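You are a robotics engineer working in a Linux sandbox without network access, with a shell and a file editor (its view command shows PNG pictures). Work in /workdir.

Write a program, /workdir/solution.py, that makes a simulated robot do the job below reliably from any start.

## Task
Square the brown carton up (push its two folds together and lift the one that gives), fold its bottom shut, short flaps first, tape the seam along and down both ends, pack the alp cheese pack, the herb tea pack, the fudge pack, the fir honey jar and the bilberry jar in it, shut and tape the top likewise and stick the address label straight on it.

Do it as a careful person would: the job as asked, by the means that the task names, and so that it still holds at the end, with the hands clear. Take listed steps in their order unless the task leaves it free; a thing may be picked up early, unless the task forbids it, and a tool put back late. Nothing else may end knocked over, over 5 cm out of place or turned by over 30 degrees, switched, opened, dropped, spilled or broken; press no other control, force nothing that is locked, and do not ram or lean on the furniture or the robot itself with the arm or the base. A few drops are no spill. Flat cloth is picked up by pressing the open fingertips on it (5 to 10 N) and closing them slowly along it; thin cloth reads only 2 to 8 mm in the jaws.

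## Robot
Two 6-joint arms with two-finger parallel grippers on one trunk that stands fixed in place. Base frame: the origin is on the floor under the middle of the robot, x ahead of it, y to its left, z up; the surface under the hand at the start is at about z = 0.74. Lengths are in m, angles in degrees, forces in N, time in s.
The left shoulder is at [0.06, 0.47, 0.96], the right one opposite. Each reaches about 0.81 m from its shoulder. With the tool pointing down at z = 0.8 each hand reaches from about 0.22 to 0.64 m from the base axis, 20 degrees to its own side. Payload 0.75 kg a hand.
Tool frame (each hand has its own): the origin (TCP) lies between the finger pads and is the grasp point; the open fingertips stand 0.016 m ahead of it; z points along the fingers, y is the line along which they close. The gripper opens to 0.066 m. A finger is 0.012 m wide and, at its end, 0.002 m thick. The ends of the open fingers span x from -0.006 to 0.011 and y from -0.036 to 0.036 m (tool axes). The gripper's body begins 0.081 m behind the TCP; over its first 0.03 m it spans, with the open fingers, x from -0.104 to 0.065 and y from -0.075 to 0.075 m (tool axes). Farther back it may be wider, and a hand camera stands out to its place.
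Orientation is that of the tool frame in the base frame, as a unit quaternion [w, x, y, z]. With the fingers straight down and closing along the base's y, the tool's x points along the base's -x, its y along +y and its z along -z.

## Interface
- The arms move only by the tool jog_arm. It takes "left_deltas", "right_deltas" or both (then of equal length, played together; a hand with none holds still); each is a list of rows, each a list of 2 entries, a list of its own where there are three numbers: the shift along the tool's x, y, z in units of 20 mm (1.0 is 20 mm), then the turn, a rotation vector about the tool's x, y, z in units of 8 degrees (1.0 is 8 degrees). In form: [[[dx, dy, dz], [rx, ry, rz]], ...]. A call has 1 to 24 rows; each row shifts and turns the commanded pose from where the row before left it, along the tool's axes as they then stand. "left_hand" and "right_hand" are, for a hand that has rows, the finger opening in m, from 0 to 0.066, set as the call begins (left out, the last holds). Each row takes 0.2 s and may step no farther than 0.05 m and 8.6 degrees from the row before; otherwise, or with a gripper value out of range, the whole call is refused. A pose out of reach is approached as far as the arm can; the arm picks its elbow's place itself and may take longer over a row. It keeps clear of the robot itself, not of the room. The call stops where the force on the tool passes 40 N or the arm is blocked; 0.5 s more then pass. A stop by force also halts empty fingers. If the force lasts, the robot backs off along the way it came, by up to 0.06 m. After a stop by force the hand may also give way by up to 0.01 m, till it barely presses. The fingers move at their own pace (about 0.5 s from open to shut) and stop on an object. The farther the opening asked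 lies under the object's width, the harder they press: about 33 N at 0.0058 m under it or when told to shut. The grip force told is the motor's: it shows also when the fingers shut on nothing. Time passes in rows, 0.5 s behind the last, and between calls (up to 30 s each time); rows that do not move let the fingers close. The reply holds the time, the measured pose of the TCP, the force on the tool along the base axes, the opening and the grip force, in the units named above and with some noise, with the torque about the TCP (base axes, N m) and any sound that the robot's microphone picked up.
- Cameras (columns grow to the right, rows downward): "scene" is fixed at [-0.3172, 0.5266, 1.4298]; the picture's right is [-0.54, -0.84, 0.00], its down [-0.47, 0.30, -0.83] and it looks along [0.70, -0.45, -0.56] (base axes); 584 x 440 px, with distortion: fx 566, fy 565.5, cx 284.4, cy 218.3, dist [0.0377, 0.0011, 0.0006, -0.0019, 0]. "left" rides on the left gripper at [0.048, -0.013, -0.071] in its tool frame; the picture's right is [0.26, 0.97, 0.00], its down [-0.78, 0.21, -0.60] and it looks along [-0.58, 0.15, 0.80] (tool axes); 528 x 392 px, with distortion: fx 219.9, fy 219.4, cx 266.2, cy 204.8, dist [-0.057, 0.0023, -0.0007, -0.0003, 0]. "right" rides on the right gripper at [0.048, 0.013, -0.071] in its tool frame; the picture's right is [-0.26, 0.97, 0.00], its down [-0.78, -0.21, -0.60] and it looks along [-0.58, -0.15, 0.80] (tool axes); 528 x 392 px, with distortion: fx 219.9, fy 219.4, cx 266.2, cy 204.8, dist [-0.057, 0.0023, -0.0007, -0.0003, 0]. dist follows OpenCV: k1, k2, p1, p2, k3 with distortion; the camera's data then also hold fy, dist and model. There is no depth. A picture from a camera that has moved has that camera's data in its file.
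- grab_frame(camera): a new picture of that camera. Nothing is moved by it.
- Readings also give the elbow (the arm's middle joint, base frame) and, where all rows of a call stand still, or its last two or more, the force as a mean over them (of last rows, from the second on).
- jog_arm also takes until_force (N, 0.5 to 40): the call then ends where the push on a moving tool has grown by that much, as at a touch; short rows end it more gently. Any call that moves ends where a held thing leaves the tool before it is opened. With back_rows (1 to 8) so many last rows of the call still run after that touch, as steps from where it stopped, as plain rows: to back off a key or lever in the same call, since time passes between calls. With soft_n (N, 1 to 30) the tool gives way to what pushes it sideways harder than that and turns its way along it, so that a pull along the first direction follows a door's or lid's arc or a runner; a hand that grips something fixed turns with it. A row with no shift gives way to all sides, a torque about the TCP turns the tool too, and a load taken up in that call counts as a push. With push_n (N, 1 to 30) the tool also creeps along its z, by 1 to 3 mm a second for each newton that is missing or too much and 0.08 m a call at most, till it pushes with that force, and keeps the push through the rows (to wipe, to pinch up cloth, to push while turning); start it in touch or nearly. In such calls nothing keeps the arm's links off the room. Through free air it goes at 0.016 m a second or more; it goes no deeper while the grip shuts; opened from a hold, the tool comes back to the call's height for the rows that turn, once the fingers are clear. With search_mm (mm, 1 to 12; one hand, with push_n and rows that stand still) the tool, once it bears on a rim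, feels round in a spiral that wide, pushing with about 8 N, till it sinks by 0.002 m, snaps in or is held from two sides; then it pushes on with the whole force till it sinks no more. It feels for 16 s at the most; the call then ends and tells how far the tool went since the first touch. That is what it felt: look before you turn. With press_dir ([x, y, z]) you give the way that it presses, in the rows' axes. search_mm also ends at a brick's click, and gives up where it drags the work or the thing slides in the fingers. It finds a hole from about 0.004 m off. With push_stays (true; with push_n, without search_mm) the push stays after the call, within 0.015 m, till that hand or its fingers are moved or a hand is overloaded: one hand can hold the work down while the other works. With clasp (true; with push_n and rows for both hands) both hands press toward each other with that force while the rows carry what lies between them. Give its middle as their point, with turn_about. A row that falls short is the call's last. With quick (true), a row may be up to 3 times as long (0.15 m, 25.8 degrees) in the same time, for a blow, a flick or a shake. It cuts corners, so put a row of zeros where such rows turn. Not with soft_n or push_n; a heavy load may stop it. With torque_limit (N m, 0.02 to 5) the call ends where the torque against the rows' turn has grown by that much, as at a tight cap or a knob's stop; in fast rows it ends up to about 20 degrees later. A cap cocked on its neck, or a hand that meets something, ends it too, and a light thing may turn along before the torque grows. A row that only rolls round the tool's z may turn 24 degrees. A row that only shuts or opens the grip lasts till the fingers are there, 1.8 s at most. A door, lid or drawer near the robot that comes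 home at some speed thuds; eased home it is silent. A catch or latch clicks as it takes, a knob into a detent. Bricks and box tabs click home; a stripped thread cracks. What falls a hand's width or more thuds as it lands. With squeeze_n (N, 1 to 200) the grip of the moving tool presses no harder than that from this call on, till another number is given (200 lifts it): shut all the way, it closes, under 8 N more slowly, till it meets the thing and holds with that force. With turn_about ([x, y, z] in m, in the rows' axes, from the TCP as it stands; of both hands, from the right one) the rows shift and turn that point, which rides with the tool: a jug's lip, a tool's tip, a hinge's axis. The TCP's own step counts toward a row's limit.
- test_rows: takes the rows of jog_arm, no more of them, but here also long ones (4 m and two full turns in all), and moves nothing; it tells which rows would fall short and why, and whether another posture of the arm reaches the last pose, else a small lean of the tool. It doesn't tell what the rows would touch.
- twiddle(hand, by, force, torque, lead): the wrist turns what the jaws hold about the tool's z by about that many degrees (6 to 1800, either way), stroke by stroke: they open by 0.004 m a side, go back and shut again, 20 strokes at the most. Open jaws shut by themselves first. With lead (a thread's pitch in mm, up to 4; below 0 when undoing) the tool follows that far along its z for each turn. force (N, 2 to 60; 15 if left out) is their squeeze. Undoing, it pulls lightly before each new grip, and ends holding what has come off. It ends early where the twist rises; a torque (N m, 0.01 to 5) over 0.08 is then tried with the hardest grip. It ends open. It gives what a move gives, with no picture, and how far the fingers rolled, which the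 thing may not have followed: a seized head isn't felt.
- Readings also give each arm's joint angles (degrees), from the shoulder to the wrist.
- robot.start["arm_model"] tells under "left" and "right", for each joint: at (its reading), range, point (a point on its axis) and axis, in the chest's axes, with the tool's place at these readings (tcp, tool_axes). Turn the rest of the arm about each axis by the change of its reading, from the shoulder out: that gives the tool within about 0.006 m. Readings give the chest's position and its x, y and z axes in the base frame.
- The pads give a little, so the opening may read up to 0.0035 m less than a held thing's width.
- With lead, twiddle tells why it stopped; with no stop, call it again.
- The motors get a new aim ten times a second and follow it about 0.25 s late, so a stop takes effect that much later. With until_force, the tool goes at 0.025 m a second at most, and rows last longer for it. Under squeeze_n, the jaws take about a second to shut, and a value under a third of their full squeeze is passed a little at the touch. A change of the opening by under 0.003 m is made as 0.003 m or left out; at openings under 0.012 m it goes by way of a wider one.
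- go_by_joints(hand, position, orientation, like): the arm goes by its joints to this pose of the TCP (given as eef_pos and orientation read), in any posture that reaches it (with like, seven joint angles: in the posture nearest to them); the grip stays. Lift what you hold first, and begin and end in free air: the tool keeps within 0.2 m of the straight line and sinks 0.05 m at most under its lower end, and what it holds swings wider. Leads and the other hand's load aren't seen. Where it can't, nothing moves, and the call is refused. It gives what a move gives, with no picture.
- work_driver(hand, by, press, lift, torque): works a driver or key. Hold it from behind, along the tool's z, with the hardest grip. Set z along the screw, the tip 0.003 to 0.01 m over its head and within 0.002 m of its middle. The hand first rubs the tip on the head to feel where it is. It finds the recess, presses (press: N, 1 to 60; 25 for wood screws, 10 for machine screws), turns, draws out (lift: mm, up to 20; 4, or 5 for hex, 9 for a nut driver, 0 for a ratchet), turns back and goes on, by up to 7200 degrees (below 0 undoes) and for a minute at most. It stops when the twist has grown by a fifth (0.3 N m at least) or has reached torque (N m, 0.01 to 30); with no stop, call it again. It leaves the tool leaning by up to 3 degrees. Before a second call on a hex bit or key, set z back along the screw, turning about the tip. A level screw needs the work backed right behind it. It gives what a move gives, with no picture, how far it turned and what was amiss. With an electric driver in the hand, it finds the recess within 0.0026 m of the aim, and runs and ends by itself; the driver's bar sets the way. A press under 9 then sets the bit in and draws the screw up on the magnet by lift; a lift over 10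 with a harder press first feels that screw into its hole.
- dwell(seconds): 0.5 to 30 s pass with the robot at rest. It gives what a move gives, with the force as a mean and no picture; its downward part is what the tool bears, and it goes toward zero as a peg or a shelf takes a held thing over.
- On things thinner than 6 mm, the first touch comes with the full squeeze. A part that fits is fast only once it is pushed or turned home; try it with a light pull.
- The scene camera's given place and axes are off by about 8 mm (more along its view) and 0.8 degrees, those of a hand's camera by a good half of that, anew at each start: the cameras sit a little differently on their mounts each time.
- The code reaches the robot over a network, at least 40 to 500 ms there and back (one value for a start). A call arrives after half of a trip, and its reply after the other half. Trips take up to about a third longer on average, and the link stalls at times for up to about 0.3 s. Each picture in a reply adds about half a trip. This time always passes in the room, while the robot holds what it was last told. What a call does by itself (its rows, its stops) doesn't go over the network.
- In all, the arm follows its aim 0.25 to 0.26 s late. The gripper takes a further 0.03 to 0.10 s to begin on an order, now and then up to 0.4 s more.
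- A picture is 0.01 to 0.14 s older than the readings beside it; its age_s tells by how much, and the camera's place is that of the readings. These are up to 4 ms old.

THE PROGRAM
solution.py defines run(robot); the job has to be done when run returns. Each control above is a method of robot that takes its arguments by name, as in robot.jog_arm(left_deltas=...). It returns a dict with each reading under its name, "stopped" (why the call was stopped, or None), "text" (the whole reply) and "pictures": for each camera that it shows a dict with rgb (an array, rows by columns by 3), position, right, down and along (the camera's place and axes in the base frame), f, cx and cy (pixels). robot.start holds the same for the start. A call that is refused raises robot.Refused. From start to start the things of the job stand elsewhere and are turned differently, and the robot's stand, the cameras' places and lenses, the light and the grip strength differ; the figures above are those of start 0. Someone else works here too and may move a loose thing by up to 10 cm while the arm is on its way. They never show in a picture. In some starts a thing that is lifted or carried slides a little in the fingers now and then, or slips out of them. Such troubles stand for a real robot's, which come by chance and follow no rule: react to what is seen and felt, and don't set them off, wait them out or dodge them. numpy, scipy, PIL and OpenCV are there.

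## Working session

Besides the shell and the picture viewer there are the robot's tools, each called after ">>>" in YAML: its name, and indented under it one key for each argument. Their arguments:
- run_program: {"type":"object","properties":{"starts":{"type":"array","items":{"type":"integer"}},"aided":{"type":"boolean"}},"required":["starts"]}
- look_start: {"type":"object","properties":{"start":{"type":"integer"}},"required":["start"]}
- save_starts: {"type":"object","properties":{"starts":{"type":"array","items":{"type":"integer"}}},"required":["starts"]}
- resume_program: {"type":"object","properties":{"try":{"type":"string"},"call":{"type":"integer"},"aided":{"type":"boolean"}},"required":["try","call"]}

Start 0 reads:
time: 0.0
left_eef_pos: [0.3669, 0.2014, 1.0345]
left_orientation: [-0.004, 0.0, 1.0, 0.004]
left_contact_force: [0.5, -0.8, -1.1]
left_moment: [-0.02, 0.02, 0.01]
left_finger_gap: 0.066
left_finger_force: 0.1
left_joint angles: [41.2, 9.9, 0.0, 82.1, 0.0, 88.6, 41.2]
left_elbow: [0.143, 0.397, 1.2449]
right_eef_pos: [0.3506, -0.0496, 0.9885]
right_orientation: [-0.003, 0.0, 1.0, -0.005]
right_contact_force: [0.4, 0.5, -0.1]
right_moment: [-0.03, 0.02, -0.01]
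right_finger_gap: 0.066
right_finger_force: 0.0
right_joint angles: [55.4, 33.1, 0.0, 55.1, 0.0, 92.6, 55.3]
right_elbow: [0.1811, -0.2939, 1.1789]
chest position: [0.0, -0.0001, 0.9602]
chest axes: [[1.0, -0.0002, 0.0], [0.0002, 1.0, 0.0], [0.0, 0.0, 1.0]]
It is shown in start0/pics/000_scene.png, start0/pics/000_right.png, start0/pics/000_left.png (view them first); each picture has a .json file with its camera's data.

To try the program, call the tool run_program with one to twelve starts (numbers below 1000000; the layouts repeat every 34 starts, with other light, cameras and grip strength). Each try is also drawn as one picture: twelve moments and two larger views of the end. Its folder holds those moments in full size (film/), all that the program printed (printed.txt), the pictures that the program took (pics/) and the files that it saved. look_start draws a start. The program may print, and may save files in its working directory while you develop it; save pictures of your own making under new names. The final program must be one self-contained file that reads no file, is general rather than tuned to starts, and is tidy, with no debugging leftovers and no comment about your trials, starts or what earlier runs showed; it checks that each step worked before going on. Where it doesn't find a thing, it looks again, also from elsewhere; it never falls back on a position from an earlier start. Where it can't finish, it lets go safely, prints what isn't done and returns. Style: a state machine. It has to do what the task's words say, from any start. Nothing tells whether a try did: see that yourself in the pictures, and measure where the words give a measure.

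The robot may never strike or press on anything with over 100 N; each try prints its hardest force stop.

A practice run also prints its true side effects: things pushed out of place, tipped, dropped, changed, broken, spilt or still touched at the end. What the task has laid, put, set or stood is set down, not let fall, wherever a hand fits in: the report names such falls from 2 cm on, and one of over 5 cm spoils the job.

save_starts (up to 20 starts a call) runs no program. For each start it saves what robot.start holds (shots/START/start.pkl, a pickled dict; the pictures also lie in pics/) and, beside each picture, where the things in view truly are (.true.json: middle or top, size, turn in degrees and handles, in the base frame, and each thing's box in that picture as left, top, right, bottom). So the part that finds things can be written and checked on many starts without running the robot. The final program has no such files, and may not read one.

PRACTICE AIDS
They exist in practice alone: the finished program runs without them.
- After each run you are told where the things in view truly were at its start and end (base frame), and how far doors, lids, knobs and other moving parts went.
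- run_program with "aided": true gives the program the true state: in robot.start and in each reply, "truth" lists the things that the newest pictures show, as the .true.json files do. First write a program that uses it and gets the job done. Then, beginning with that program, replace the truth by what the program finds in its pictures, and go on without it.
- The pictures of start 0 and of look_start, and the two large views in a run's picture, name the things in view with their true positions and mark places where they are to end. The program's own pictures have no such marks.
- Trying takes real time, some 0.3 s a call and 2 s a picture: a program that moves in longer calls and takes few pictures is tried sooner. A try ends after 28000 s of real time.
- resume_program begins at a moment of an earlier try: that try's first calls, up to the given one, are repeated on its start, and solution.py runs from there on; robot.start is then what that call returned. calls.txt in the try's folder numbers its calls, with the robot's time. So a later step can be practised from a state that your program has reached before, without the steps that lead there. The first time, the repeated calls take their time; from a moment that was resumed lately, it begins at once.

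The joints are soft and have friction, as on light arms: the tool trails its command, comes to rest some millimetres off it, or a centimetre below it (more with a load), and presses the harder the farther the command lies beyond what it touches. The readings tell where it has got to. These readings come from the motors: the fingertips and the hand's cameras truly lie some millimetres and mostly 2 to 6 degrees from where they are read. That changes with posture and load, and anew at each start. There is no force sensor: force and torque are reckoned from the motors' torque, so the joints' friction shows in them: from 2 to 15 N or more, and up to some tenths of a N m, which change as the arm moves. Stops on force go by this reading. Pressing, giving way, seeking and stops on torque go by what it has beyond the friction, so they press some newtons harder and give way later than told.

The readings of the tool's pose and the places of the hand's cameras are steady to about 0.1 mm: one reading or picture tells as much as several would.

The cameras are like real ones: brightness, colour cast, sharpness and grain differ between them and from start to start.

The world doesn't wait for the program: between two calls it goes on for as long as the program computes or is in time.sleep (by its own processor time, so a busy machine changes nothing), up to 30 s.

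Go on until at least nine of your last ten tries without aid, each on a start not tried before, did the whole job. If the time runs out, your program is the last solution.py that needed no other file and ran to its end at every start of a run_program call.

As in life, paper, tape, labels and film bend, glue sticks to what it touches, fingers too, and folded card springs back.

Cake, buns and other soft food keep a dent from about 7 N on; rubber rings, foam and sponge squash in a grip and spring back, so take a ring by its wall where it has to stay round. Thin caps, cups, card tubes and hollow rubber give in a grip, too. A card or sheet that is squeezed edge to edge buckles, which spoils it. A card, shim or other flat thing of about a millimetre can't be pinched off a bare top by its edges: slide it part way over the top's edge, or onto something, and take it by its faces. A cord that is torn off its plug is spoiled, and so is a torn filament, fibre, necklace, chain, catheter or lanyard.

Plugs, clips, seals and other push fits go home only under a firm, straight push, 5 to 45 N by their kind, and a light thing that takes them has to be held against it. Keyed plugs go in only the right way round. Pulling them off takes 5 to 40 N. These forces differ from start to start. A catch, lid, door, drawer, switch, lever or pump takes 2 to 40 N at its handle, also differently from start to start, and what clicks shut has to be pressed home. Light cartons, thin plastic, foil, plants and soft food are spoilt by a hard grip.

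```bash
cd /workdir; ls -laR . | head -50; nproc; free -g; python3 -c "import numpy, scipy, cv2, PIL, sys; print(sys.version, numpy.__version__, scipy.__version__, cv2.__version__)"; for f in start0/pics/*.json; do echo $f; cat $f; echo; done
```

```text
.:
total 16
drwxr-xr-x  4 agent agent 4096 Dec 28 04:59 .
drwxr-xr-x 22 root  root  4096 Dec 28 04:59 ..
drwxr-xr-x  2 agent agent 4096 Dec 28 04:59 pics
drwxr-xr-x  3 agent agent 4096 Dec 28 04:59 start0

./pics:
total 8
drwxr-xr-x 2 agent agent 4096 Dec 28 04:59 .
drwxr-xr-x 4 agent agent 4096 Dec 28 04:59 ..

./start0:
total 12
drwxr-xr-x 3 agent agent 4096 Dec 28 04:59 .
drwxr-xr-x 4 agent agent 4096 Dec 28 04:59 ..
drwxr-xr-x 2 agent agent 4096 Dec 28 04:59 pics

./start0/pics:
total 1048
drwxr-xr-x 2 agent agent   4096 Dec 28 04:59 .
drwxr-xr-x 3 agent agent   4096 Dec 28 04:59 ..
-rw-r--r-- 1 agent agent    276 Jan  1  1970 000_left.json
-rw-r--r-- 1 agent agent 343402 Jan  1  1970 000_left.png
-rw-r--r-- 1 agent agent    278 Jan  1  1970 000_right.json
-rw-r--r-- 1 agent agent 304112 Jan  1  1970 000_right.png
-rw-r--r-- 1 agent agent    275 Jan  1  1970 000_scene.json
-rw-r--r-- 1 agent agent 398908 Jan  1  1970 000_scene.png
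2
               total        used        free      shared  buff/cache   available
Mem:               3           0           3           0           0           3
Swap:              0           0           0
3.13.15 (main, Aug  5 2026, 12:25:43) [GCC 15.3.0] 2.3.5 1.16.1 4.12.0
start0/pics/000_left.json
{"position": [0.3195, 0.1886, 1.1051], "right": [-0.2552, 0.9669, 0.009], "down": [0.7801, 0.2003, 0.5927], "along": [0.5712, 0.1583, -0.8054], "f": 219.9, "cx": 266.2, "cy": 204.8, "fy": 219.4, "dist": [-0.057, 0.0023, -0.0007, -0.0003, 0], "model": "radial", "age_s": 0.032}
start0/pics/000_right.json
{"position": [0.3025, -0.0362, 1.0601], "right": [0.2574, 0.9663, -0.0129], "down": [0.7788, -0.1995, 0.5946], "along": [0.572, -0.163, -0.8039], "f": 219.9, "cx": 266.2, "cy": 204.8, "fy": 219.4, "dist": [-0.057, 0.0023, -0.0007, -0.0003, 0], "model": "radial", "age_s": 0.045}
start0/pics/000_scene.json
{"position": [-0.3172, 0.5266, 1.4298], "right": [-0.5412, -0.8409, 0.0], "down": [-0.467, 0.3005, -0.8317], "along": [0.6994, -0.45, -0.5553], "f": 566.0, "cx": 284.4, "cy": 218.3, "fy": 565.5, "dist": [0.0377, 0.0011, 0.0006, -0.0019, 0], "model": "radial", "age_s": 0.041}
```

View /workdir/start0/pics/000_scene.png

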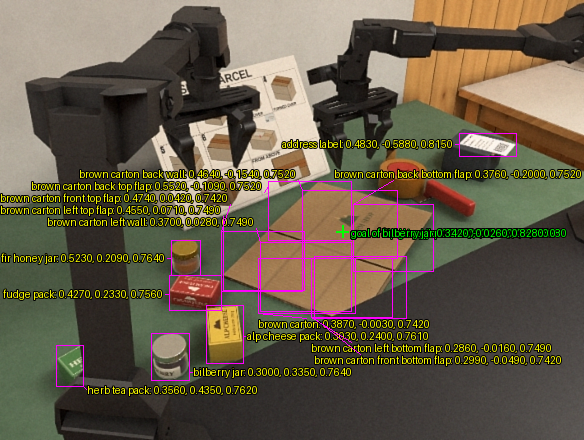

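View /workdir/start0/pics/000_right.png

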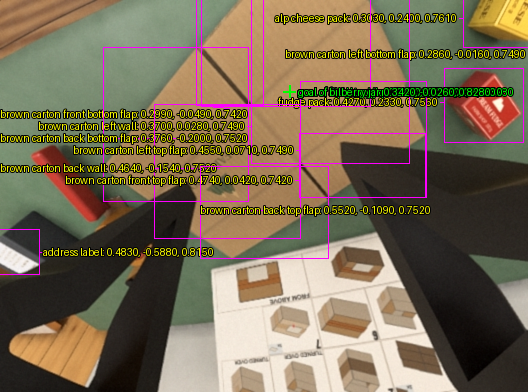

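View /workdir/start0/pics/000_left.png

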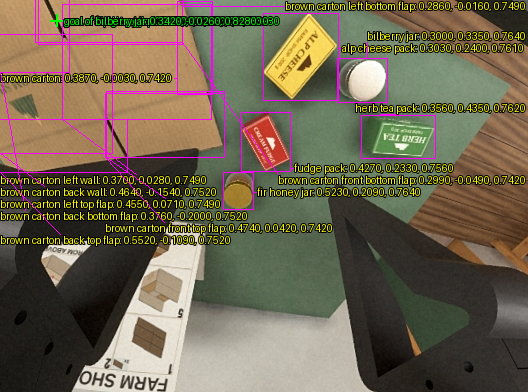

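>>> save_starts:
  starts: [0,1,2,3,4,5,6,7,8,9,10,11,12,13,14,15,16,17,18,19]

```text
shots/0: start.pkl, pics/000_scene.true.json, pics/000_right.true.json, pics/000_left.true.json
shots/1: start.pkl, pics/000_scene.true.json, pics/000_right.true.json, pics/000_left.true.json
shots/2: start.pkl, pics/000_scene.true.json, pics/000_right.true.json, pics/000_left.true.json
shots/3: start.pkl, pics/000_scene.true.json, pics/000_right.true.json, pics/000_left.true.json
shots/4: start.pkl, pics/000_scene.true.json, pics/000_right.true.json, pics/000_left.true.json
shots/5: start.pkl, pics/000_scene.true.json, pics/000_right.true.json, pics/000_left.true.json
shots/6: start.pkl, pics/000_scene.true.json, pics/000_right.true.json, pics/000_left.true.json
shots/7: start.pkl, pics/000_scene.true.json, pics/000_right.true.json, pics/000_left.true.json
shots/8: start.pkl, pics/000_scene.true.json, pics/000_right.true.json, pics/000_left.true.json
shots/9: start.pkl, pics/000_scene.true.json, pics/000_right.true.json, pics/000_left.true.json
shots/10: start.pkl, pics/000_scene.true.json, pics/000_right.true.json, pics/000_left.true.json
shots/11: start.pkl, pics/000_scene.true.json, pics/000_right.true.json, pics/000_left.true.json
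shots/12: start.pkl, pics/000_scene.true.json, pics/000_right.true.json, pics/000_left.true.json
shots/13: start.pkl, pics/000_scene.true.json, pics/000_right.true.json, pics/000_left.true.json
shots/14: start.pkl, pics/000_scene.true.json, pics/000_right.true.json, pics/000_left.true.json
shots/15: start.pkl, pics/000_scene.true.json, pics/000_right.true.json, pics/000_left.true.json
shots/16: start.pkl, pics/000_scene.true.json, pics/000_right.true.json, pics/000_left.true.json
shots/17: start.pkl, pics/000_scene.true.json, pics/000_right.true.json, pics/000_left.true.json
shots/18: start.pkl, pics/000_scene.true.json, pics/000_right.true.json, pics/000_left.true.json
shots/19: start.pkl, pics/000_scene.true.json, pics/000_right.true.json, pics/000_left.true.json
```

>>> save_starts:
  starts: [20,21,22,23,24,25,26,27,28,29,30,31,32,33]

```text
shots/20: start.pkl, pics/000_scene.true.json, pics/000_right.true.json, pics/000_left.true.json
shots/21: start.pkl, pics/000_scene.true.json, pics/000_right.true.json, pics/000_left.true.json
shots/22: start.pkl, pics/000_scene.true.json, pics/000_right.true.json, pics/000_left.true.json
shots/23: start.pkl, pics/000_scene.true.json, pics/000_right.true.json, pics/000_left.true.json
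shots/24: start.pkl, pics/000_scene.true.json, pics/000_right.true.json, pics/000_left.true.json
shots/25: start.pkl, pics/000_scene.true.json, pics/000_right.true.json, pics/000_left.true.json
shots/26: start.pkl, pics/000_scene.true.json, pics/000_right.true.json, pics/000_left.true.json
shots/27: start.pkl, pics/000_scene.true.json, pics/000_right.true.json, pics/000_left.true.json
shots/28: start.pkl, pics/000_scene.true.json, pics/000_right.true.json, pics/000_left.true.json
shots/29: start.pkl, pics/000_scene.true.json, pics/000_right.true.json, pics/000_left.true.json
shots/30: start.pkl, pics/000_scene.true.json, pics/000_right.true.json, pics/000_left.true.json
shots/31: start.pkl, pics/000_scene.true.json, pics/000_right.true.json, pics/000_left.true.json
shots/32: start.pkl, pics/000_scene.true.json, pics/000_right.true.json, pics/000_left.true.json
shots/33: start.pkl, pics/000_scene.true.json, pics/000_right.true.json, pics/000_left.true.json
```

```bash
cd /workdir; ls -R shots/0; cat shots/0/pics/000_scene.true.json; echo; python3 -c "
import pickle,pprint
d=pickle.load(open('shots/0/start.pkl','rb'))
for k,v in d.items():
    if k=='pictures':
        for c,p in v.items(): print(c,{kk:(vv if kk!='rgb' else vv.shape) for kk,vv in p.items()})
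    else:
        print(k, end=': '); pprint.pprint(v,width=200)
"
```

```text
shots/0:
pics
start.pkl

shots/0/pics:
000_left.json
000_left.png
000_left.true.json
000_right.json
000_right.png
000_right.true.json
000_scene.json
000_scene.png
000_scene.true.json
{"time_s": 0.0, "things": [{"name": "brown carton", "centre": [0.387, -0.003, 0.742], "size": [0.24, 0.111, 0.004], "yaw": -63.0, "tilt": 0, "foot_top_z": [0.74, 0.743], "box": [258, 258, 355, 313]}, {"name": "alp cheese pack", "centre": [0.303, 0.24, 0.761], "size": [0.085, 0.052, 0.042], "yaw": -24.0, "tilt": 0, "foot_top_z": [0.74, 0.782], "box": [206, 305, 243, 363]}, {"name": "brown carton inside", "top": [0.342, -0.026, 0.828], "size": [0.228, 0.158], "yaw": -63.0}, {"name": "herb tea pack", "centre": [0.356, 0.435, 0.762], "size": [0.09, 0.05, 0.045], "yaw": -78.0, "tilt": 0, "foot_top_z": [0.74, 0.785], "box": [56, 345, 83, 386]}, {"name": "fudge pack", "centre": [0.427, 0.233, 0.756], "size": [0.08, 0.048, 0.032], "yaw": 44.0, "tilt": 0, "foot_top_z": [0.74, 0.772], "box": [169, 275, 221, 310]}, {"name": "fir honey jar", "centre": [0.523, 0.209, 0.764], "size": [0.052, 0.052, 0.049], "yaw": 104.0, "tilt": 0, "foot_top_z": [0.74, 0.789], "box": [171, 240, 200, 275]}, {"name": "bilberry jar", "centre": [0.3, 0.335, 0.764], "size": [0.052, 0.052, 0.049], "yaw": -164.0, "tilt": 0, "foot_top_z": [0.74, 0.789], "box": [151, 333, 189, 380]}, {"name": "address label", "centre": [0.483, -0.588, 0.815], "size": [0.076, 0.114, 0.0], "yaw": -68.0, "tilt": 0, "foot_top_z": [0.814, 0.816], "box": [459, 133, 516, 156]}, {"name": "brown carton left bottom flap", "centre": [0.286, -0.016, 0.749], "handles": [[0.268, -0.056, 0.75]], "moves": "turns", "axis": [0.46, -0.89, 0.03], "pivot": [0.324, 0.004, 0.749], "now": 0.0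, "shut_open": [90.0, 0.0], "box": [311, 258, 392, 317]}, {"name": "brown carton front bottom flap", "centre": [0.299, -0.049, 0.742], "handles": [[0.25, -0.03, 0.742]], "moves": "turns", "axis": [-0.46, 0.89, 0.0], "pivot": [0.337, -0.029, 0.742], "now": 0.0, "shut_open": [90.0, 0.0], "box": [314, 256, 406, 318]}, {"name": "brown carton left wall", "centre": [0.37, 0.028, 0.749], "moves": "turns", "axis": [-0.89, -0.46, 0.0], "pivot": [0.409, -0.048, 0.75], "now": 2.0, "shut_open": [90.0, 0.0], "box": [260, 242, 351, 311]}, {"name": "brown carton back bottom flap", "centre": [0.376, -0.2, 0.752], "handles": [[0.363, -0.25, 0.752]], "moves": "turns", "axis": [0.46, -0.89, 0.0], "pivot": [0.415, -0.18, 0.752], "now": 0.0, "shut_open": [90.0, 0.0], "box": [353, 204, 433, 271]}, {"name": "brown carton back wall", "centre": [0.464, -0.154, 0.752], "moves": "turns", "axis": [-0.89, -0.46, 0.0], "pivot": [0.519, -0.261, 0.75], "now": 178.0, "shut_open": [90.0, 0.0], "box": [302, 190, 397, 258]}, {"name": "brown carton left top flap", "centre": [0.455, 0.071, 0.749], "handles": [[0.486, 0.087, 0.749]], "moves": "turns", "axis": [-0.46, 0.89, -0.03], "pivot": [0.416, 0.052, 0.749], "now": 0.0, "shut_open": [90.0, 0.0], "box": [223, 231, 304, 290]}, {"name": "brown carton front top flap", "centre": [0.474, 0.042, 0.742], "handles": [[0.505, 0.058, 0.742]], "moves": "turns", "axis": [0.46, -0.89, 0.0], "pivot": [0.436, 0.022, 0.742], "now": 0.0, "shut_open": [90.0, 0.0], "box": [221, 231, 302, 291]}, {"name": "brown carton back top flap", "centre": [0.552, -0.109, 0.752], "handles": [[0.583, -0.093, 0.752]], "moves": "turns", "axis": [-0.46, 0.89, 0.0], "pivot": [0.514, -0.129, 0.752], "now": 0.0, "shut_open": [90.0, 0.0], "box": [268, 181, 351, 240]}]}
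stopped: None
text: ('time: 0.0\n'
 'left_eef_pos: [0.3669, 0.2014, 1.0345]\n'
 'left_orientation: [-0.004, 0.0, 1.0, 0.004]\n'
 'left_contact_force: [0.5, -0.8, -1.1]\n'
 'left_moment: [-0.02, 0.02, 0.01]\n'
 'left_finger_gap: 0.066\n'
 'left_finger_force: 0.1\n'
 'left_joint angles: [41.2, 9.9, 0.0, 82.1, 0.0, 88.6, 41.2]\n'
 'left_elbow: [0.143, 0.397, 1.2449]\n'
 'right_eef_pos: [0.3506, -0.0496, 0.9885]\n'
 'right_orientation: [-0.003, 0.0, 1.0, -0.005]\n'
 'right_contact_force: [0.4, 0.5, -0.1]\n'
 'right_moment: [-0.03, 0.02, -0.01]\n'
 'right_finger_gap: 0.066\n'
 'right_finger_force: 0.0\n'
 'right_joint angles: [55.4, 33.1, 0.0, 55.1, 0.0, 92.6, 55.3]\n'
 'right_elbow: [0.1811, -0.2939, 1.1789]\n'
 'chest position: [0.0, -0.0001, 0.9602]\n'
 'chest axes: [[1.0, -0.0002, 0.0], [0.0002, 1.0, 0.0], [0.0, 0.0, 1.0]]')
time: 0.0
left_eef_pos: [0.3669, 0.2014, 1.0345]
left_orientation: [-0.004, 0.0, 1.0, 0.004]
left_contact_force: [0.5, -0.8, -1.1]
left_moment: [-0.02, 0.02, 0.01]
left_finger_gap: 0.066
left_finger_force: 0.1
left_joint angles: [41.2, 9.9, 0.0, 82.1, 0.0, 88.6, 41.2]
left_elbow: [0.143, 0.397, 1.2449]
right_eef_pos: [0.3506, -0.0496, 0.9885]
right_orientation: [-0.003, 0.0, 1.0, -0.005]
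right_contact_force: [0.4, 0.5, -0.1]
right_moment: [-0.03, 0.02, -0.01]
right_finger_gap: 0.066
right_finger_force: 0.0
right_joint angles: [55.4, 33.1, 0.0, 55.1, 0.0, 92.6, 55.3]
right_elbow: [0.1811, -0.2939, 1.1789]
chest position: [0.0, -0.0001, 0.9602]
chest axes: [[1.0, -0.0002, 0.0], [0.0002, 1.0, 0.0], [0.0, 0.0, 1.0]]
scene {'position': array([-0.3172,  0.5266,  1.4298]), 'right': array([-0.5412, -0.8409,  0.    ]), 'down': array([-0.467 ,  0.3005, -0.8317]), 'along': array([ 0.6994, -0.45  , -0.5553]), 'f': 566.0, 'cx': 284.4, 'cy': 218.3, 'fy': 565.5, 'dist': array([ 0.0377,  0.0011,  0.0006, -0.0019,  0.    ]), 'model': 'radial', 'age_s': 0.041, 'rgb': (440, 584, 3)}
right {'position': array([ 0.3025, -0.0362,  1.0601]), 'right': array([ 0.2574,  0.9663, -0.0129]), 'down': array([ 0.7788, -0.1995,  0.5946]), 'along': array([ 0.572 , -0.163 , -0.8039]), 'f': 219.9, 'cx': 266.2, 'cy': 204.8, 'fy': 219.4, 'dist': array([-0.057 ,  0.0023, -0.0007, -0.0003,  0.    ]), 'model': 'radial', 'age_s': 0.045, 'rgb': (392, 528, 3)}
left {'position': array([0.3195, 0.1886, 1.1051]), 'right': array([-0.2552,  0.9669,  0.009 ]), 'down': array([0.7801, 0.2003, 0.5927]), 'along': array([ 0.5712,  0.1583, -0.8054]), 'f': 219.9, 'cx': 266.2, 'cy': 204.8, 'fy': 219.4, 'dist': array([-0.057 ,  0.0023, -0.0007, -0.0003,  0.    ]), 'model': 'radial', 'age_s': 0.032, 'rgb': (392, 528, 3)}
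arm_model: {'left': {'at': [41.21, 9.95, 0.0, 82.13, -0.02, 88.62, 41.17],
          'axis': [[0.0, 0.0, -1.0], [0.6588, 0.7523, 0.0], [0.0, 0.0, 0.0], [0.6588, 0.7523, 0.0], [-0.7518, 0.6584, 0.0361], [0.6588, 0.7523, 0.0003], [0.0088, -0.0082, 0.9999]],
          'point': [[0.06, 0.47, -0.048], [0.06, 0.47, 0.0], [0.06, 0.47, 0.0], [0.1431, 0.3972, 0.2852], [0.2935, 0.2655, 0.278], [0.3686, 0.1997, 0.2744], [0.3677, 0.2006, 0.1696]],
          'range': [[-175.0, 175.0], [-104.0, 70.0], [0.0, 0.0], [2.0, 178.0], [-175.0, 175.0], [-105.0, 126.0], [-175.0, 175.0]],
          'slides': [False, False, False, False, False, False, False],
          'tcp': [0.367, 0.2013, 0.0746],
          'tool_axes': [[-1.0, 0.0, 0.008], [0.0, 1.0, 0.0082], [-0.008, 0.0082, -0.9999]]},
 'right': {'at': [55.37, 33.11, 0.0, 55.06, 0.0, 92.59, 55.34],
           'axis': [[0.0, 0.0, 1.0], [-0.8228, 0.5683, 0.0], [0.0, 0.0, 0.0], [-0.8228, 0.5683, 0.0], [0.568, 0.8224, 0.0319], [-0.8228, 0.5683, -0.0001], [-0.0075, -0.011, -0.9999]],
           'point': [[0.06, -0.47, -0.0481], [0.06, -0.47, 0.0], [0.06, -0.47, 0.0], [0.1815, -0.2941, 0.2187], [0.2951, -0.1296, 0.2251], [0.3519, -0.0474, 0.2283], [0.3511, -0.0485, 0.1236]],
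           'range': [[-175.0, 175.0], [-104.0, 70.0], [0.0, 0.0], [2.0, 178.0], [-175.0, 175.0], [-105.0, 126.0], [-175.0, 175.0]],
           'slides': [False, False, False, False, False, False, False],
           'tcp': [0.3505, -0.0496, 0.0286],
           'tool_axes': [[-1.0, 0.0004, 0.0067], [0.0003, 0.9999, -0.011], [-0.0067, -0.011, -0.9999]]}}
```

```bash
cd /workdir; mkdir -p tools tmp; cat > tools/montage.py <<'E'
import sys, cv2, numpy as np
def montage(files, cols, out, scale=1.0, labels=None):
    ims=[cv2.imread(f) if isinstance(f,str) else f for f in files]
    ims=[cv2.resize(i,None,fx=scale,fy=scale,interpolation=cv2.INTER_CUBIC if scale>1 else cv2.INTER_AREA) for i in ims]
    h=max(i.shape[0] for i in ims); w=max(i.shape[1] for i in ims)
    rows=(len(ims)+cols-1)//cols
    M=np.zeros((rows*h,cols*w,3),np.uint8)
    for k,i in enumerate(ims):
        r,c=divmod(k,cols)
        M[r*h:r*h+i.shape[0],c*w:c*w+i.shape[1]]=i
        t=labels[k] if labels else (files[k].split('/')[-1][:-4] if isinstance(files[k],str) else str(k))
        cv2.putText(M,t,(c*w+3,r*h+14),0,0.45,(0,0,0),3); cv2.putText(M,t,(c*w+3,r*h+14),0,0.45,(0,255,255),1)
    cv2.imwrite(out,M)
if __name__=='__main__':
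    montage(sys.argv[4:],int(sys.argv[1]),sys.argv[3],float(sys.argv[2]))
E
python3 - <<'E'
import sys; sys.path.insert(0,'tools')
from montage import *
montage([f'shots/{i}/pics/000_scene.png' for i in range(12)],3,'tmp/m.png',1.0,[str(i) for i in range(12)])
import json
for s in range(34):
    T={}
    for c in ['scene','left','right']:
        for t in json.load(open(f'shots/{s}/pics/000_{c}.true.json'))['things']: T[t['name']]=t
    print(s,' | '.join(f"{n[:14]} {t.get('centre',t.get('top'))} {t.get('yaw')}" for n,t in T.items() if n in('brown carton','address label') or 'tape' in n), T['brown carton']['size'], T.get('brown carton inside',{}).get('size'))
E
```

```text
0 brown carton [0.387, -0.003, 0.742] -63.0 | address label [0.483, -0.588, 0.815] -68.0 [0.24, 0.111, 0.004] [0.228, 0.158]
1 brown carton [0.418, 0.085, 0.742] -90.0 | address label [0.393, -0.45, 0.815] -90.0 [0.24, 0.111, 0.004] [0.228, 0.158]
2 brown carton [0.389, 0.124, 0.742] -79.0 | address label [0.377, -0.448, 0.815] -59.0 [0.24, 0.111, 0.004] [0.228, 0.158]
3 brown carton [0.468, -0.015, 0.742] -90.0 | address label [0.443, -0.55, 0.815] -90.0 [0.24, 0.111, 0.004] [0.228, 0.158]
4 brown carton [0.271, 0.074, 0.742] -78.0 | address label [0.265, -0.484, 0.815] -121.0 [0.24, 0.111, 0.004] [0.228, 0.158]
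5 brown carton [0.368, 0.135, 0.742] -90.0 | address label [0.343, -0.4, 0.815] -90.0 [0.24, 0.111, 0.004] [0.228, 0.158]
6 brown carton [0.405, 0.048, 0.742] -78.0 | address label [0.413, -0.53, 0.815] -83.0 [0.24, 0.111, 0.004] [0.228, 0.158]
7 brown carton [0.444, 0.122, 0.742] -85.0 | address label [0.255, -0.421, 0.815] -99.0 | red tape gun [0.431, -0.259, 0.769] 1.0 [0.24, 0.111, 0.004] [0.228, 0.158]
8 brown carton [0.307, -0.055, 0.742] -59.0 | address label [0.289, -0.568, 0.815] -72.0 | red tape gun [0.469, -0.379, 0.769] 10.0 [0.24, 0.111, 0.004] [0.228, 0.158]
9 brown carton [0.418, -0.015, 0.742] -90.0 | address label [0.393, -0.55, 0.815] -90.0 [0.24, 0.111, 0.004] [0.228, 0.158]
10 brown carton [0.468, -0.015, 0.742] -90.0 | address label [0.443, -0.55, 0.815] -90.0 [0.24, 0.111, 0.004] [0.228, 0.158]
11 brown carton [0.478, 0.016, 0.742] -83.0 | address label [0.461, -0.504, 0.815] -100.0 [0.24, 0.111, 0.004] [0.228, 0.158]
12 brown carton [0.342, 0.028, 0.742] -82.0 | address label [0.435, -0.548, 0.815] -57.0 [0.24, 0.111, 0.004] [0.228, 0.158]
13 brown carton [0.429, 0.049, 0.742] -90.0 | address label [0.308, -0.531, 0.815] -77.0 [0.24, 0.111, 0.004] [0.228, 0.158]
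14 brown carton [0.418, 0.185, 0.742] -90.0 | address label [0.393, -0.35, 0.815] -90.0 | red tape gun [0.432, -0.193, 0.769] 5.0 [0.24, 0.111, 0.004] [0.228, 0.158]
15 brown carton [0.418, 0.085, 0.742] -90.0 | address label [0.393, -0.45, 0.815] -90.0 [0.24, 0.111, 0.004] [0.228, 0.158]
16 brown carton [0.432, -0.001, 0.742] -81.0 | address label [0.553, -0.518, 0.815] -96.0 [0.24, 0.111, 0.004] [0.228, 0.158]
17 brown carton [0.402, 0.043, 0.742] -69.0 | address label [0.46, -0.502, 0.815] -110.0 [0.24, 0.111, 0.004] [0.228, 0.158]Traceback (most recent call last):
  File "<stdin>", line 9, in <module>
KeyError: 'brown carton'
```

View /workdir/tmp/m.png

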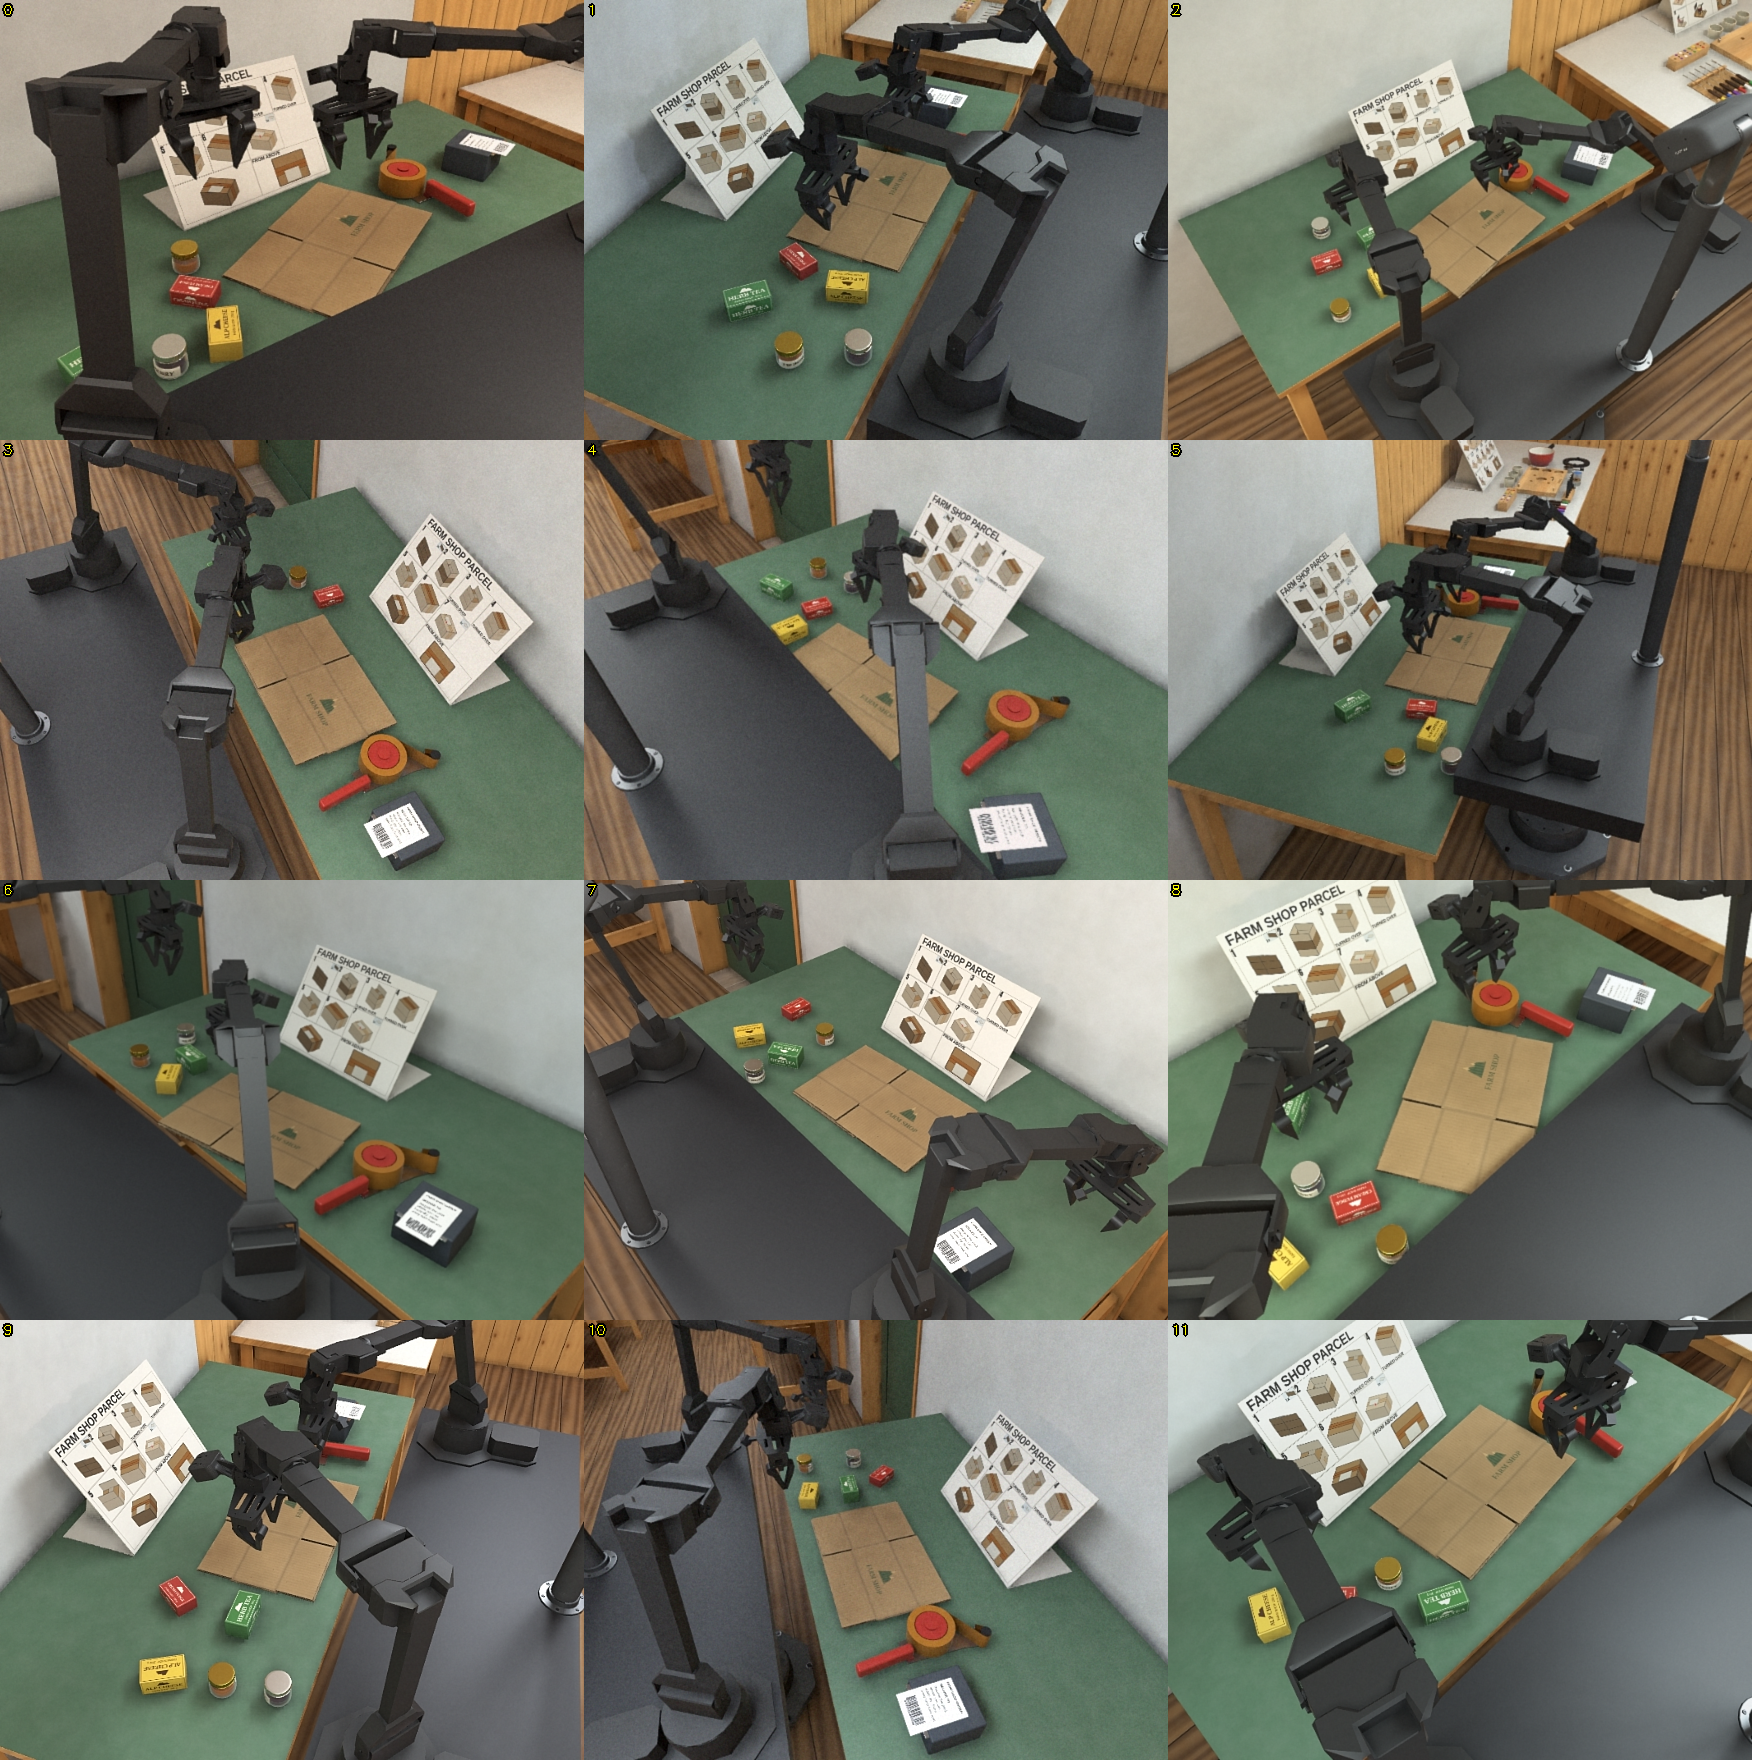

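```bash
cd /workdir; python3 - <<'E'
import json,pickle
names=set()
for s in range(34):
    T={}
    for c in ['scene','left','right']:
        for t in json.load(open(f'shots/{s}/pics/000_{c}.true.json'))['things']: T[t['name']]=t
    names|=set(T)
    d=pickle.load(open(f'shots/{s}/start.pkl','rb'))
    def f(n):
        t=T.get(n)
        if not t: return '-'
        c=t.get('centre',t.get('top')); return f"{c[0]:.2f},{c[1]:.2f},{t.get('yaw'):.0f}"
    print(s,'C',f('brown carton'),'L',f('address label'),'G',f('red tape gun'),'|',*[f(n) for n in ['alp cheese pack','herb tea pack','fudge pack','fir honey jar','bilberry jar']],'cam',d['pictures']['scene']['position'].round(2),d['pictures']['scene']['f'])
print(names)
for t in json.load(open('shots/14/pics/000_right.true.json'))['things']+json.load(open('shots/14/pics/000_scene.true.json'))['things']:
    if 'gun' in t['name'] or 'label' in t['name']: print(t)
E
```

```text
0 C 0.39,-0.00,-63 L 0.48,-0.59,-68 G - | 0.30,0.24,-24 0.36,0.43,-78 0.43,0.23,44 0.52,0.21,104 0.30,0.34,-164 cam [-0.32  0.53  1.43] 566.0
1 C 0.42,0.09,-90 L 0.39,-0.45,-90 G - | 0.35,0.30,19 0.52,0.42,-135 0.49,0.27,155 0.38,0.49,-117 0.27,0.44,41 cam [-0.03  1.06  1.67] 597.6
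2 C 0.39,0.12,-79 L 0.38,-0.45,-59 G - | 0.40,0.36,173 0.56,0.29,-92 0.55,0.46,79 0.38,0.51,-87 0.67,0.41,-126 cam [-0.52  0.77  2.17] 597.6
3 C 0.47,-0.01,-90 L 0.44,-0.55,-90 G - | 0.33,0.17,174 0.39,0.36,97 0.65,0.15,177 0.60,0.25,78 0.53,0.28,0 cam [ 0.06 -0.83  1.97] 556.7
4 C 0.27,0.07,-78 L 0.27,-0.48,-121 G - | 0.25,0.26,179 0.32,0.45,-71 0.36,0.30,-11 0.47,0.46,-168 0.52,0.33,-174 cam [-0.15 -0.62  1.58] 449.9
5 C 0.37,0.14,-90 L 0.34,-0.40,-90 G - | 0.30,0.42,-92 0.54,0.39,-117 0.36,0.33,-168 0.35,0.55,-177 0.22,0.50,-15 cam [-0.12  1.5   1.84] 597.6
6 C 0.41,0.05,-78 L 0.41,-0.53,-83 G - | 0.36,0.26,44 0.46,0.30,86 0.64,0.37,135 0.36,0.40,97 0.53,0.42,-3 cam [-0.33 -0.9   1.62] 597.6
7 C 0.44,0.12,-85 L 0.26,-0.42,-99 G 0.43,-0.26,1 | 0.33,0.49,155 0.35,0.34,125 0.51,0.52,-175 0.50,0.35,45 0.25,0.34,5 cam [-0.32 -0.81  1.85] 597.6
8 C 0.31,-0.06,-59 L 0.29,-0.57,-72 G 0.47,-0.38,10 | 0.34,0.34,3 0.58,0.15,-50 0.33,0.19,69 0.23,0.19,-135 0.43,0.22,-172 cam [-0.08  0.36  1.62] 519.0
9 C 0.42,-0.01,-90 L 0.39,-0.55,-90 G - | 0.49,0.39,29 0.40,0.20,-87 0.56,0.20,147 0.38,0.36,6 0.27,0.34,80 cam [0.07 0.92 1.77] 597.6
10 C 0.47,-0.01,-90 L 0.44,-0.55,-90 G - | 0.34,0.20,-110 0.47,0.19,85 0.60,0.23,-145 0.36,0.37,95 0.53,0.35,41 cam [ 0.26 -0.79  1.55] 387.1
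11 C 0.48,0.02,-83 L 0.46,-0.50,-100 G - | 0.53,0.45,-21 0.32,0.20,66 0.45,0.34,-43 0.44,0.23,-155 0.30,0.34,96 cam [0.   0.49 1.68] 520.3
12 C 0.34,0.03,-82 L 0.43,-0.55,-57 G - | 0.29,0.39,41 0.38,0.24,-91 0.43,0.49,-9 0.48,0.24,52 0.44,0.37,-133 cam [-0.21  0.43  1.65] 582.1
13 C 0.43,0.05,-90 L 0.31,-0.53,-77 G - | 0.46,0.29,77 0.32,0.28,-89 0.56,0.23,-94 0.35,0.42,12 0.56,0.41,56 cam [0.1  1.23 2.05] 597.6
14 C 0.42,0.18,-90 L 0.39,-0.35,-90 G 0.43,-0.19,5 | 0.33,0.60,145 0.35,0.37,-170 0.54,0.55,47 0.30,0.50,-117 0.45,0.59,-148 cam [-0.07  0.77  1.99] 593.0
15 C 0.42,0.09,-90 L 0.39,-0.45,-90 G - | 0.35,0.28,-29 0.57,0.40,177 0.48,0.26,-72 0.60,0.28,-1 0.28,0.40,-2 cam [-0.1   1.32  1.92] 597.6
16 C 0.43,-0.00,-81 L 0.55,-0.52,-96 G - | 0.41,0.29,88 0.51,0.21,-87 0.62,0.19,-109 0.60,0.35,-4 0.42,0.43,-85 cam [ 0.35 -0.75  1.62] 379.3
17 C 0.40,0.04,-69 L 0.46,-0.50,-110 G - | 0.47,0.33,-125 0.60,0.17,148 0.63,0.33,-129 0.36,0.28,106 0.62,0.43,-74 cam [0.24 0.72 1.52] 597.6
18 C - L 0.41,-0.45,-85 G 0.51,-0.28,0 | 0.29,0.51,-31 0.59,0.36,116 0.41,0.47,167 0.42,0.58,-157 0.57,0.47,-91 cam [-0.    0.46  2.16] 597.6
19 C 0.45,0.19,-85 L 0.53,-0.37,-110 G - | 0.41,0.38,50 0.59,0.36,-34 0.62,0.51,20 0.46,0.49,47 0.71,0.47,-84 cam [0.16 0.53 1.7 ] 518.1
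20 C 0.47,0.20,-101 L 0.42,-0.37,-81 G 0.41,-0.17,7 | 0.27,0.34,-90 0.40,0.40,-87 0.39,0.51,-147 0.27,0.54,2 0.53,0.51,172 cam [-0.01  1.43  1.9 ] 597.6
21 C 0.37,0.03,-83 L 0.44,-0.52,-90 G - | 0.31,0.30,-102 0.43,0.28,-81 0.56,0.26,-19 0.43,0.40,178 0.30,0.47,55 cam [0.31 0.88 1.49] 534.7
22 C 0.33,0.11,-76 L 0.30,-0.42,-79 G - | 0.33,0.36,-92 0.45,0.35,-125 0.58,0.25,-133 0.35,0.48,-121 0.47,0.47,60 cam [-0.29 -1.09  2.04] 597.6
23 C 0.42,0.09,-90 L 0.39,-0.45,-90 G - | 0.29,0.26,21 0.34,0.41,-75 0.57,0.30,-161 0.50,0.48,170 0.46,0.36,95 cam [-0.33 -0.85  1.58] 597.6
24 C 0.40,0.05,-74 L 0.48,-0.48,-88 G - | 0.29,0.27,174 0.49,0.28,-89 0.41,0.41,-82 0.31,0.40,-22 0.50,0.41,-35 cam [-0.15  1.33  1.8 ] 597.6
25 C 0.44,0.14,-94 L 0.39,-0.40,-90 G 0.43,-0.24,5 | 0.29,0.41,-165 0.34,0.49,-6 0.45,0.55,-63 0.57,0.40,117 0.55,0.31,28 cam [-0.42 -1.    2.15] 597.6
26 C 0.44,0.03,-87 L 0.40,-0.58,-114 G - | 0.34,0.39,1 0.45,0.40,-158 0.45,0.25,106 0.56,0.22,50 0.33,0.29,-17 cam [ 0.24 -0.95  1.41] 455.8
27 C 0.33,-0.04,-83 L 0.32,-0.55,-94 G - | 0.23,0.16,-178 0.35,0.18,-159 0.54,0.24,147 0.49,0.34,-28 0.25,0.32,175 cam [-0.29 -0.72  1.93] 597.6
28 C 0.32,0.14,-77 L 0.36,-0.37,-88 G - | 0.24,0.44,-57 0.34,0.35,94 0.53,0.33,-37 0.38,0.47,175 0.47,0.53,154 cam [0.24 0.88 1.43] 513.2
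29 C 0.47,-0.01,-90 L 0.44,-0.55,-90 G - | 0.37,0.24,99 0.45,0.20,-87 0.57,0.34,-73 0.42,0.40,-142 0.62,0.21,-100 cam [0.31 0.63 1.57] 433.6
30 C 0.37,0.04,-90 L 0.34,-0.50,-90 G - | 0.23,0.23,-38 0.35,0.23,34 0.52,0.30,38 0.32,0.44,-114 0.42,0.42,85 cam [ 0.2  -0.71  1.59] 365.4
31 C 0.45,-0.02,-98 L 0.56,-0.56,-80 G - | 0.58,0.33,-116 0.45,0.19,124 0.65,0.14,-7 0.43,0.41,-169 0.40,0.32,-57 cam [ 0.28 -0.85  1.56] 450.3
32 C 0.47,0.14,-90 L 0.44,-0.40,-90 G 0.48,-0.24,5 | 0.34,0.38,75 0.42,0.34,-91 0.63,0.37,-62 0.37,0.48,115 0.52,0.30,91 cam [-0.02  1.43  1.78] 597.6
33 C 0.40,0.10,-115 L 0.32,-0.46,-94 G - | 0.24,0.31,168 0.35,0.36,-75 0.32,0.49,28 0.51,0.38,174 0.46,0.29,101 cam [-0.11  1.32  1.96] 597.6
{'alp cheese pack', 'herb tea pack', 'brown carton front bottom flap', 'brown carton back wall', 'brown carton front top flap', 'red tape gun', 'brown carton left wall', 'address label', 'brown carton left top flap', 'brown carton back top flap', 'brown carton', 'brown carton right wall', 'fudge pack', 'brown carton left bottom flap', 'brown carton inside', 'fir honey jar', 'label feeder', 'leaflet', 'brown carton right bottom flap', 'bilberry jar', 'brown carton back bottom flap'}
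{'name': 'address label', 'centre': [0.393, -0.35, 0.815], 'size': [0.076, 0.114, 0.0], 'yaw': -90.0, 'tilt': 0, 'foot_top_z': [0.814, 0.816], 'box': [-13, 167, 75, 246]}
{'name': 'red tape gun', 'centre': [0.432, -0.193, 0.769], 'size': [0.307, 0.125, 0.058], 'yaw': 5.0, 'tilt': 0, 'foot_top_z': [0.74, 0.798], 'handles': [[0.34, -0.218, 0.769]], 'box': [63, 85, 218, 271]}
{'name': 'address label', 'centre': [0.393, -0.35, 0.815], 'size': [0.076, 0.114, 0.0], 'yaw': -90.0, 'tilt': 0, 'foot_top_z': [0.814, 0.816], 'box': [405, 75, 453, 106]}
{'name': 'red tape gun', 'centre': [0.432, -0.193, 0.769], 'size': [0.307, 0.125, 0.058], 'yaw': 5.0, 'tilt': 0, 'foot_top_z': [0.74, 0.798], 'handles': [[0.34, -0.218, 0.769]], 'box': [339, 89, 436, 153]}
```

```bash
cd /workdir; python3 - <<'E'
import sys; sys.path.insert(0,'tools')
from montage import *
a=cv2.imread('shots/8/pics/000_scene.png')[0:200,40:290]
b=cv2.imread('shots/7/pics/000_scene.png')[40:240,280:500]
c=cv2.imread('shots/6/pics/000_scene.png')[220:400,300:500]
d=cv2.imread('shots/4/pics/000_scene.png')[230:440,350:520]
montage([a,b,c,d],2,'tmp/m.png',3.5)
E
```

```text
(no output)
```

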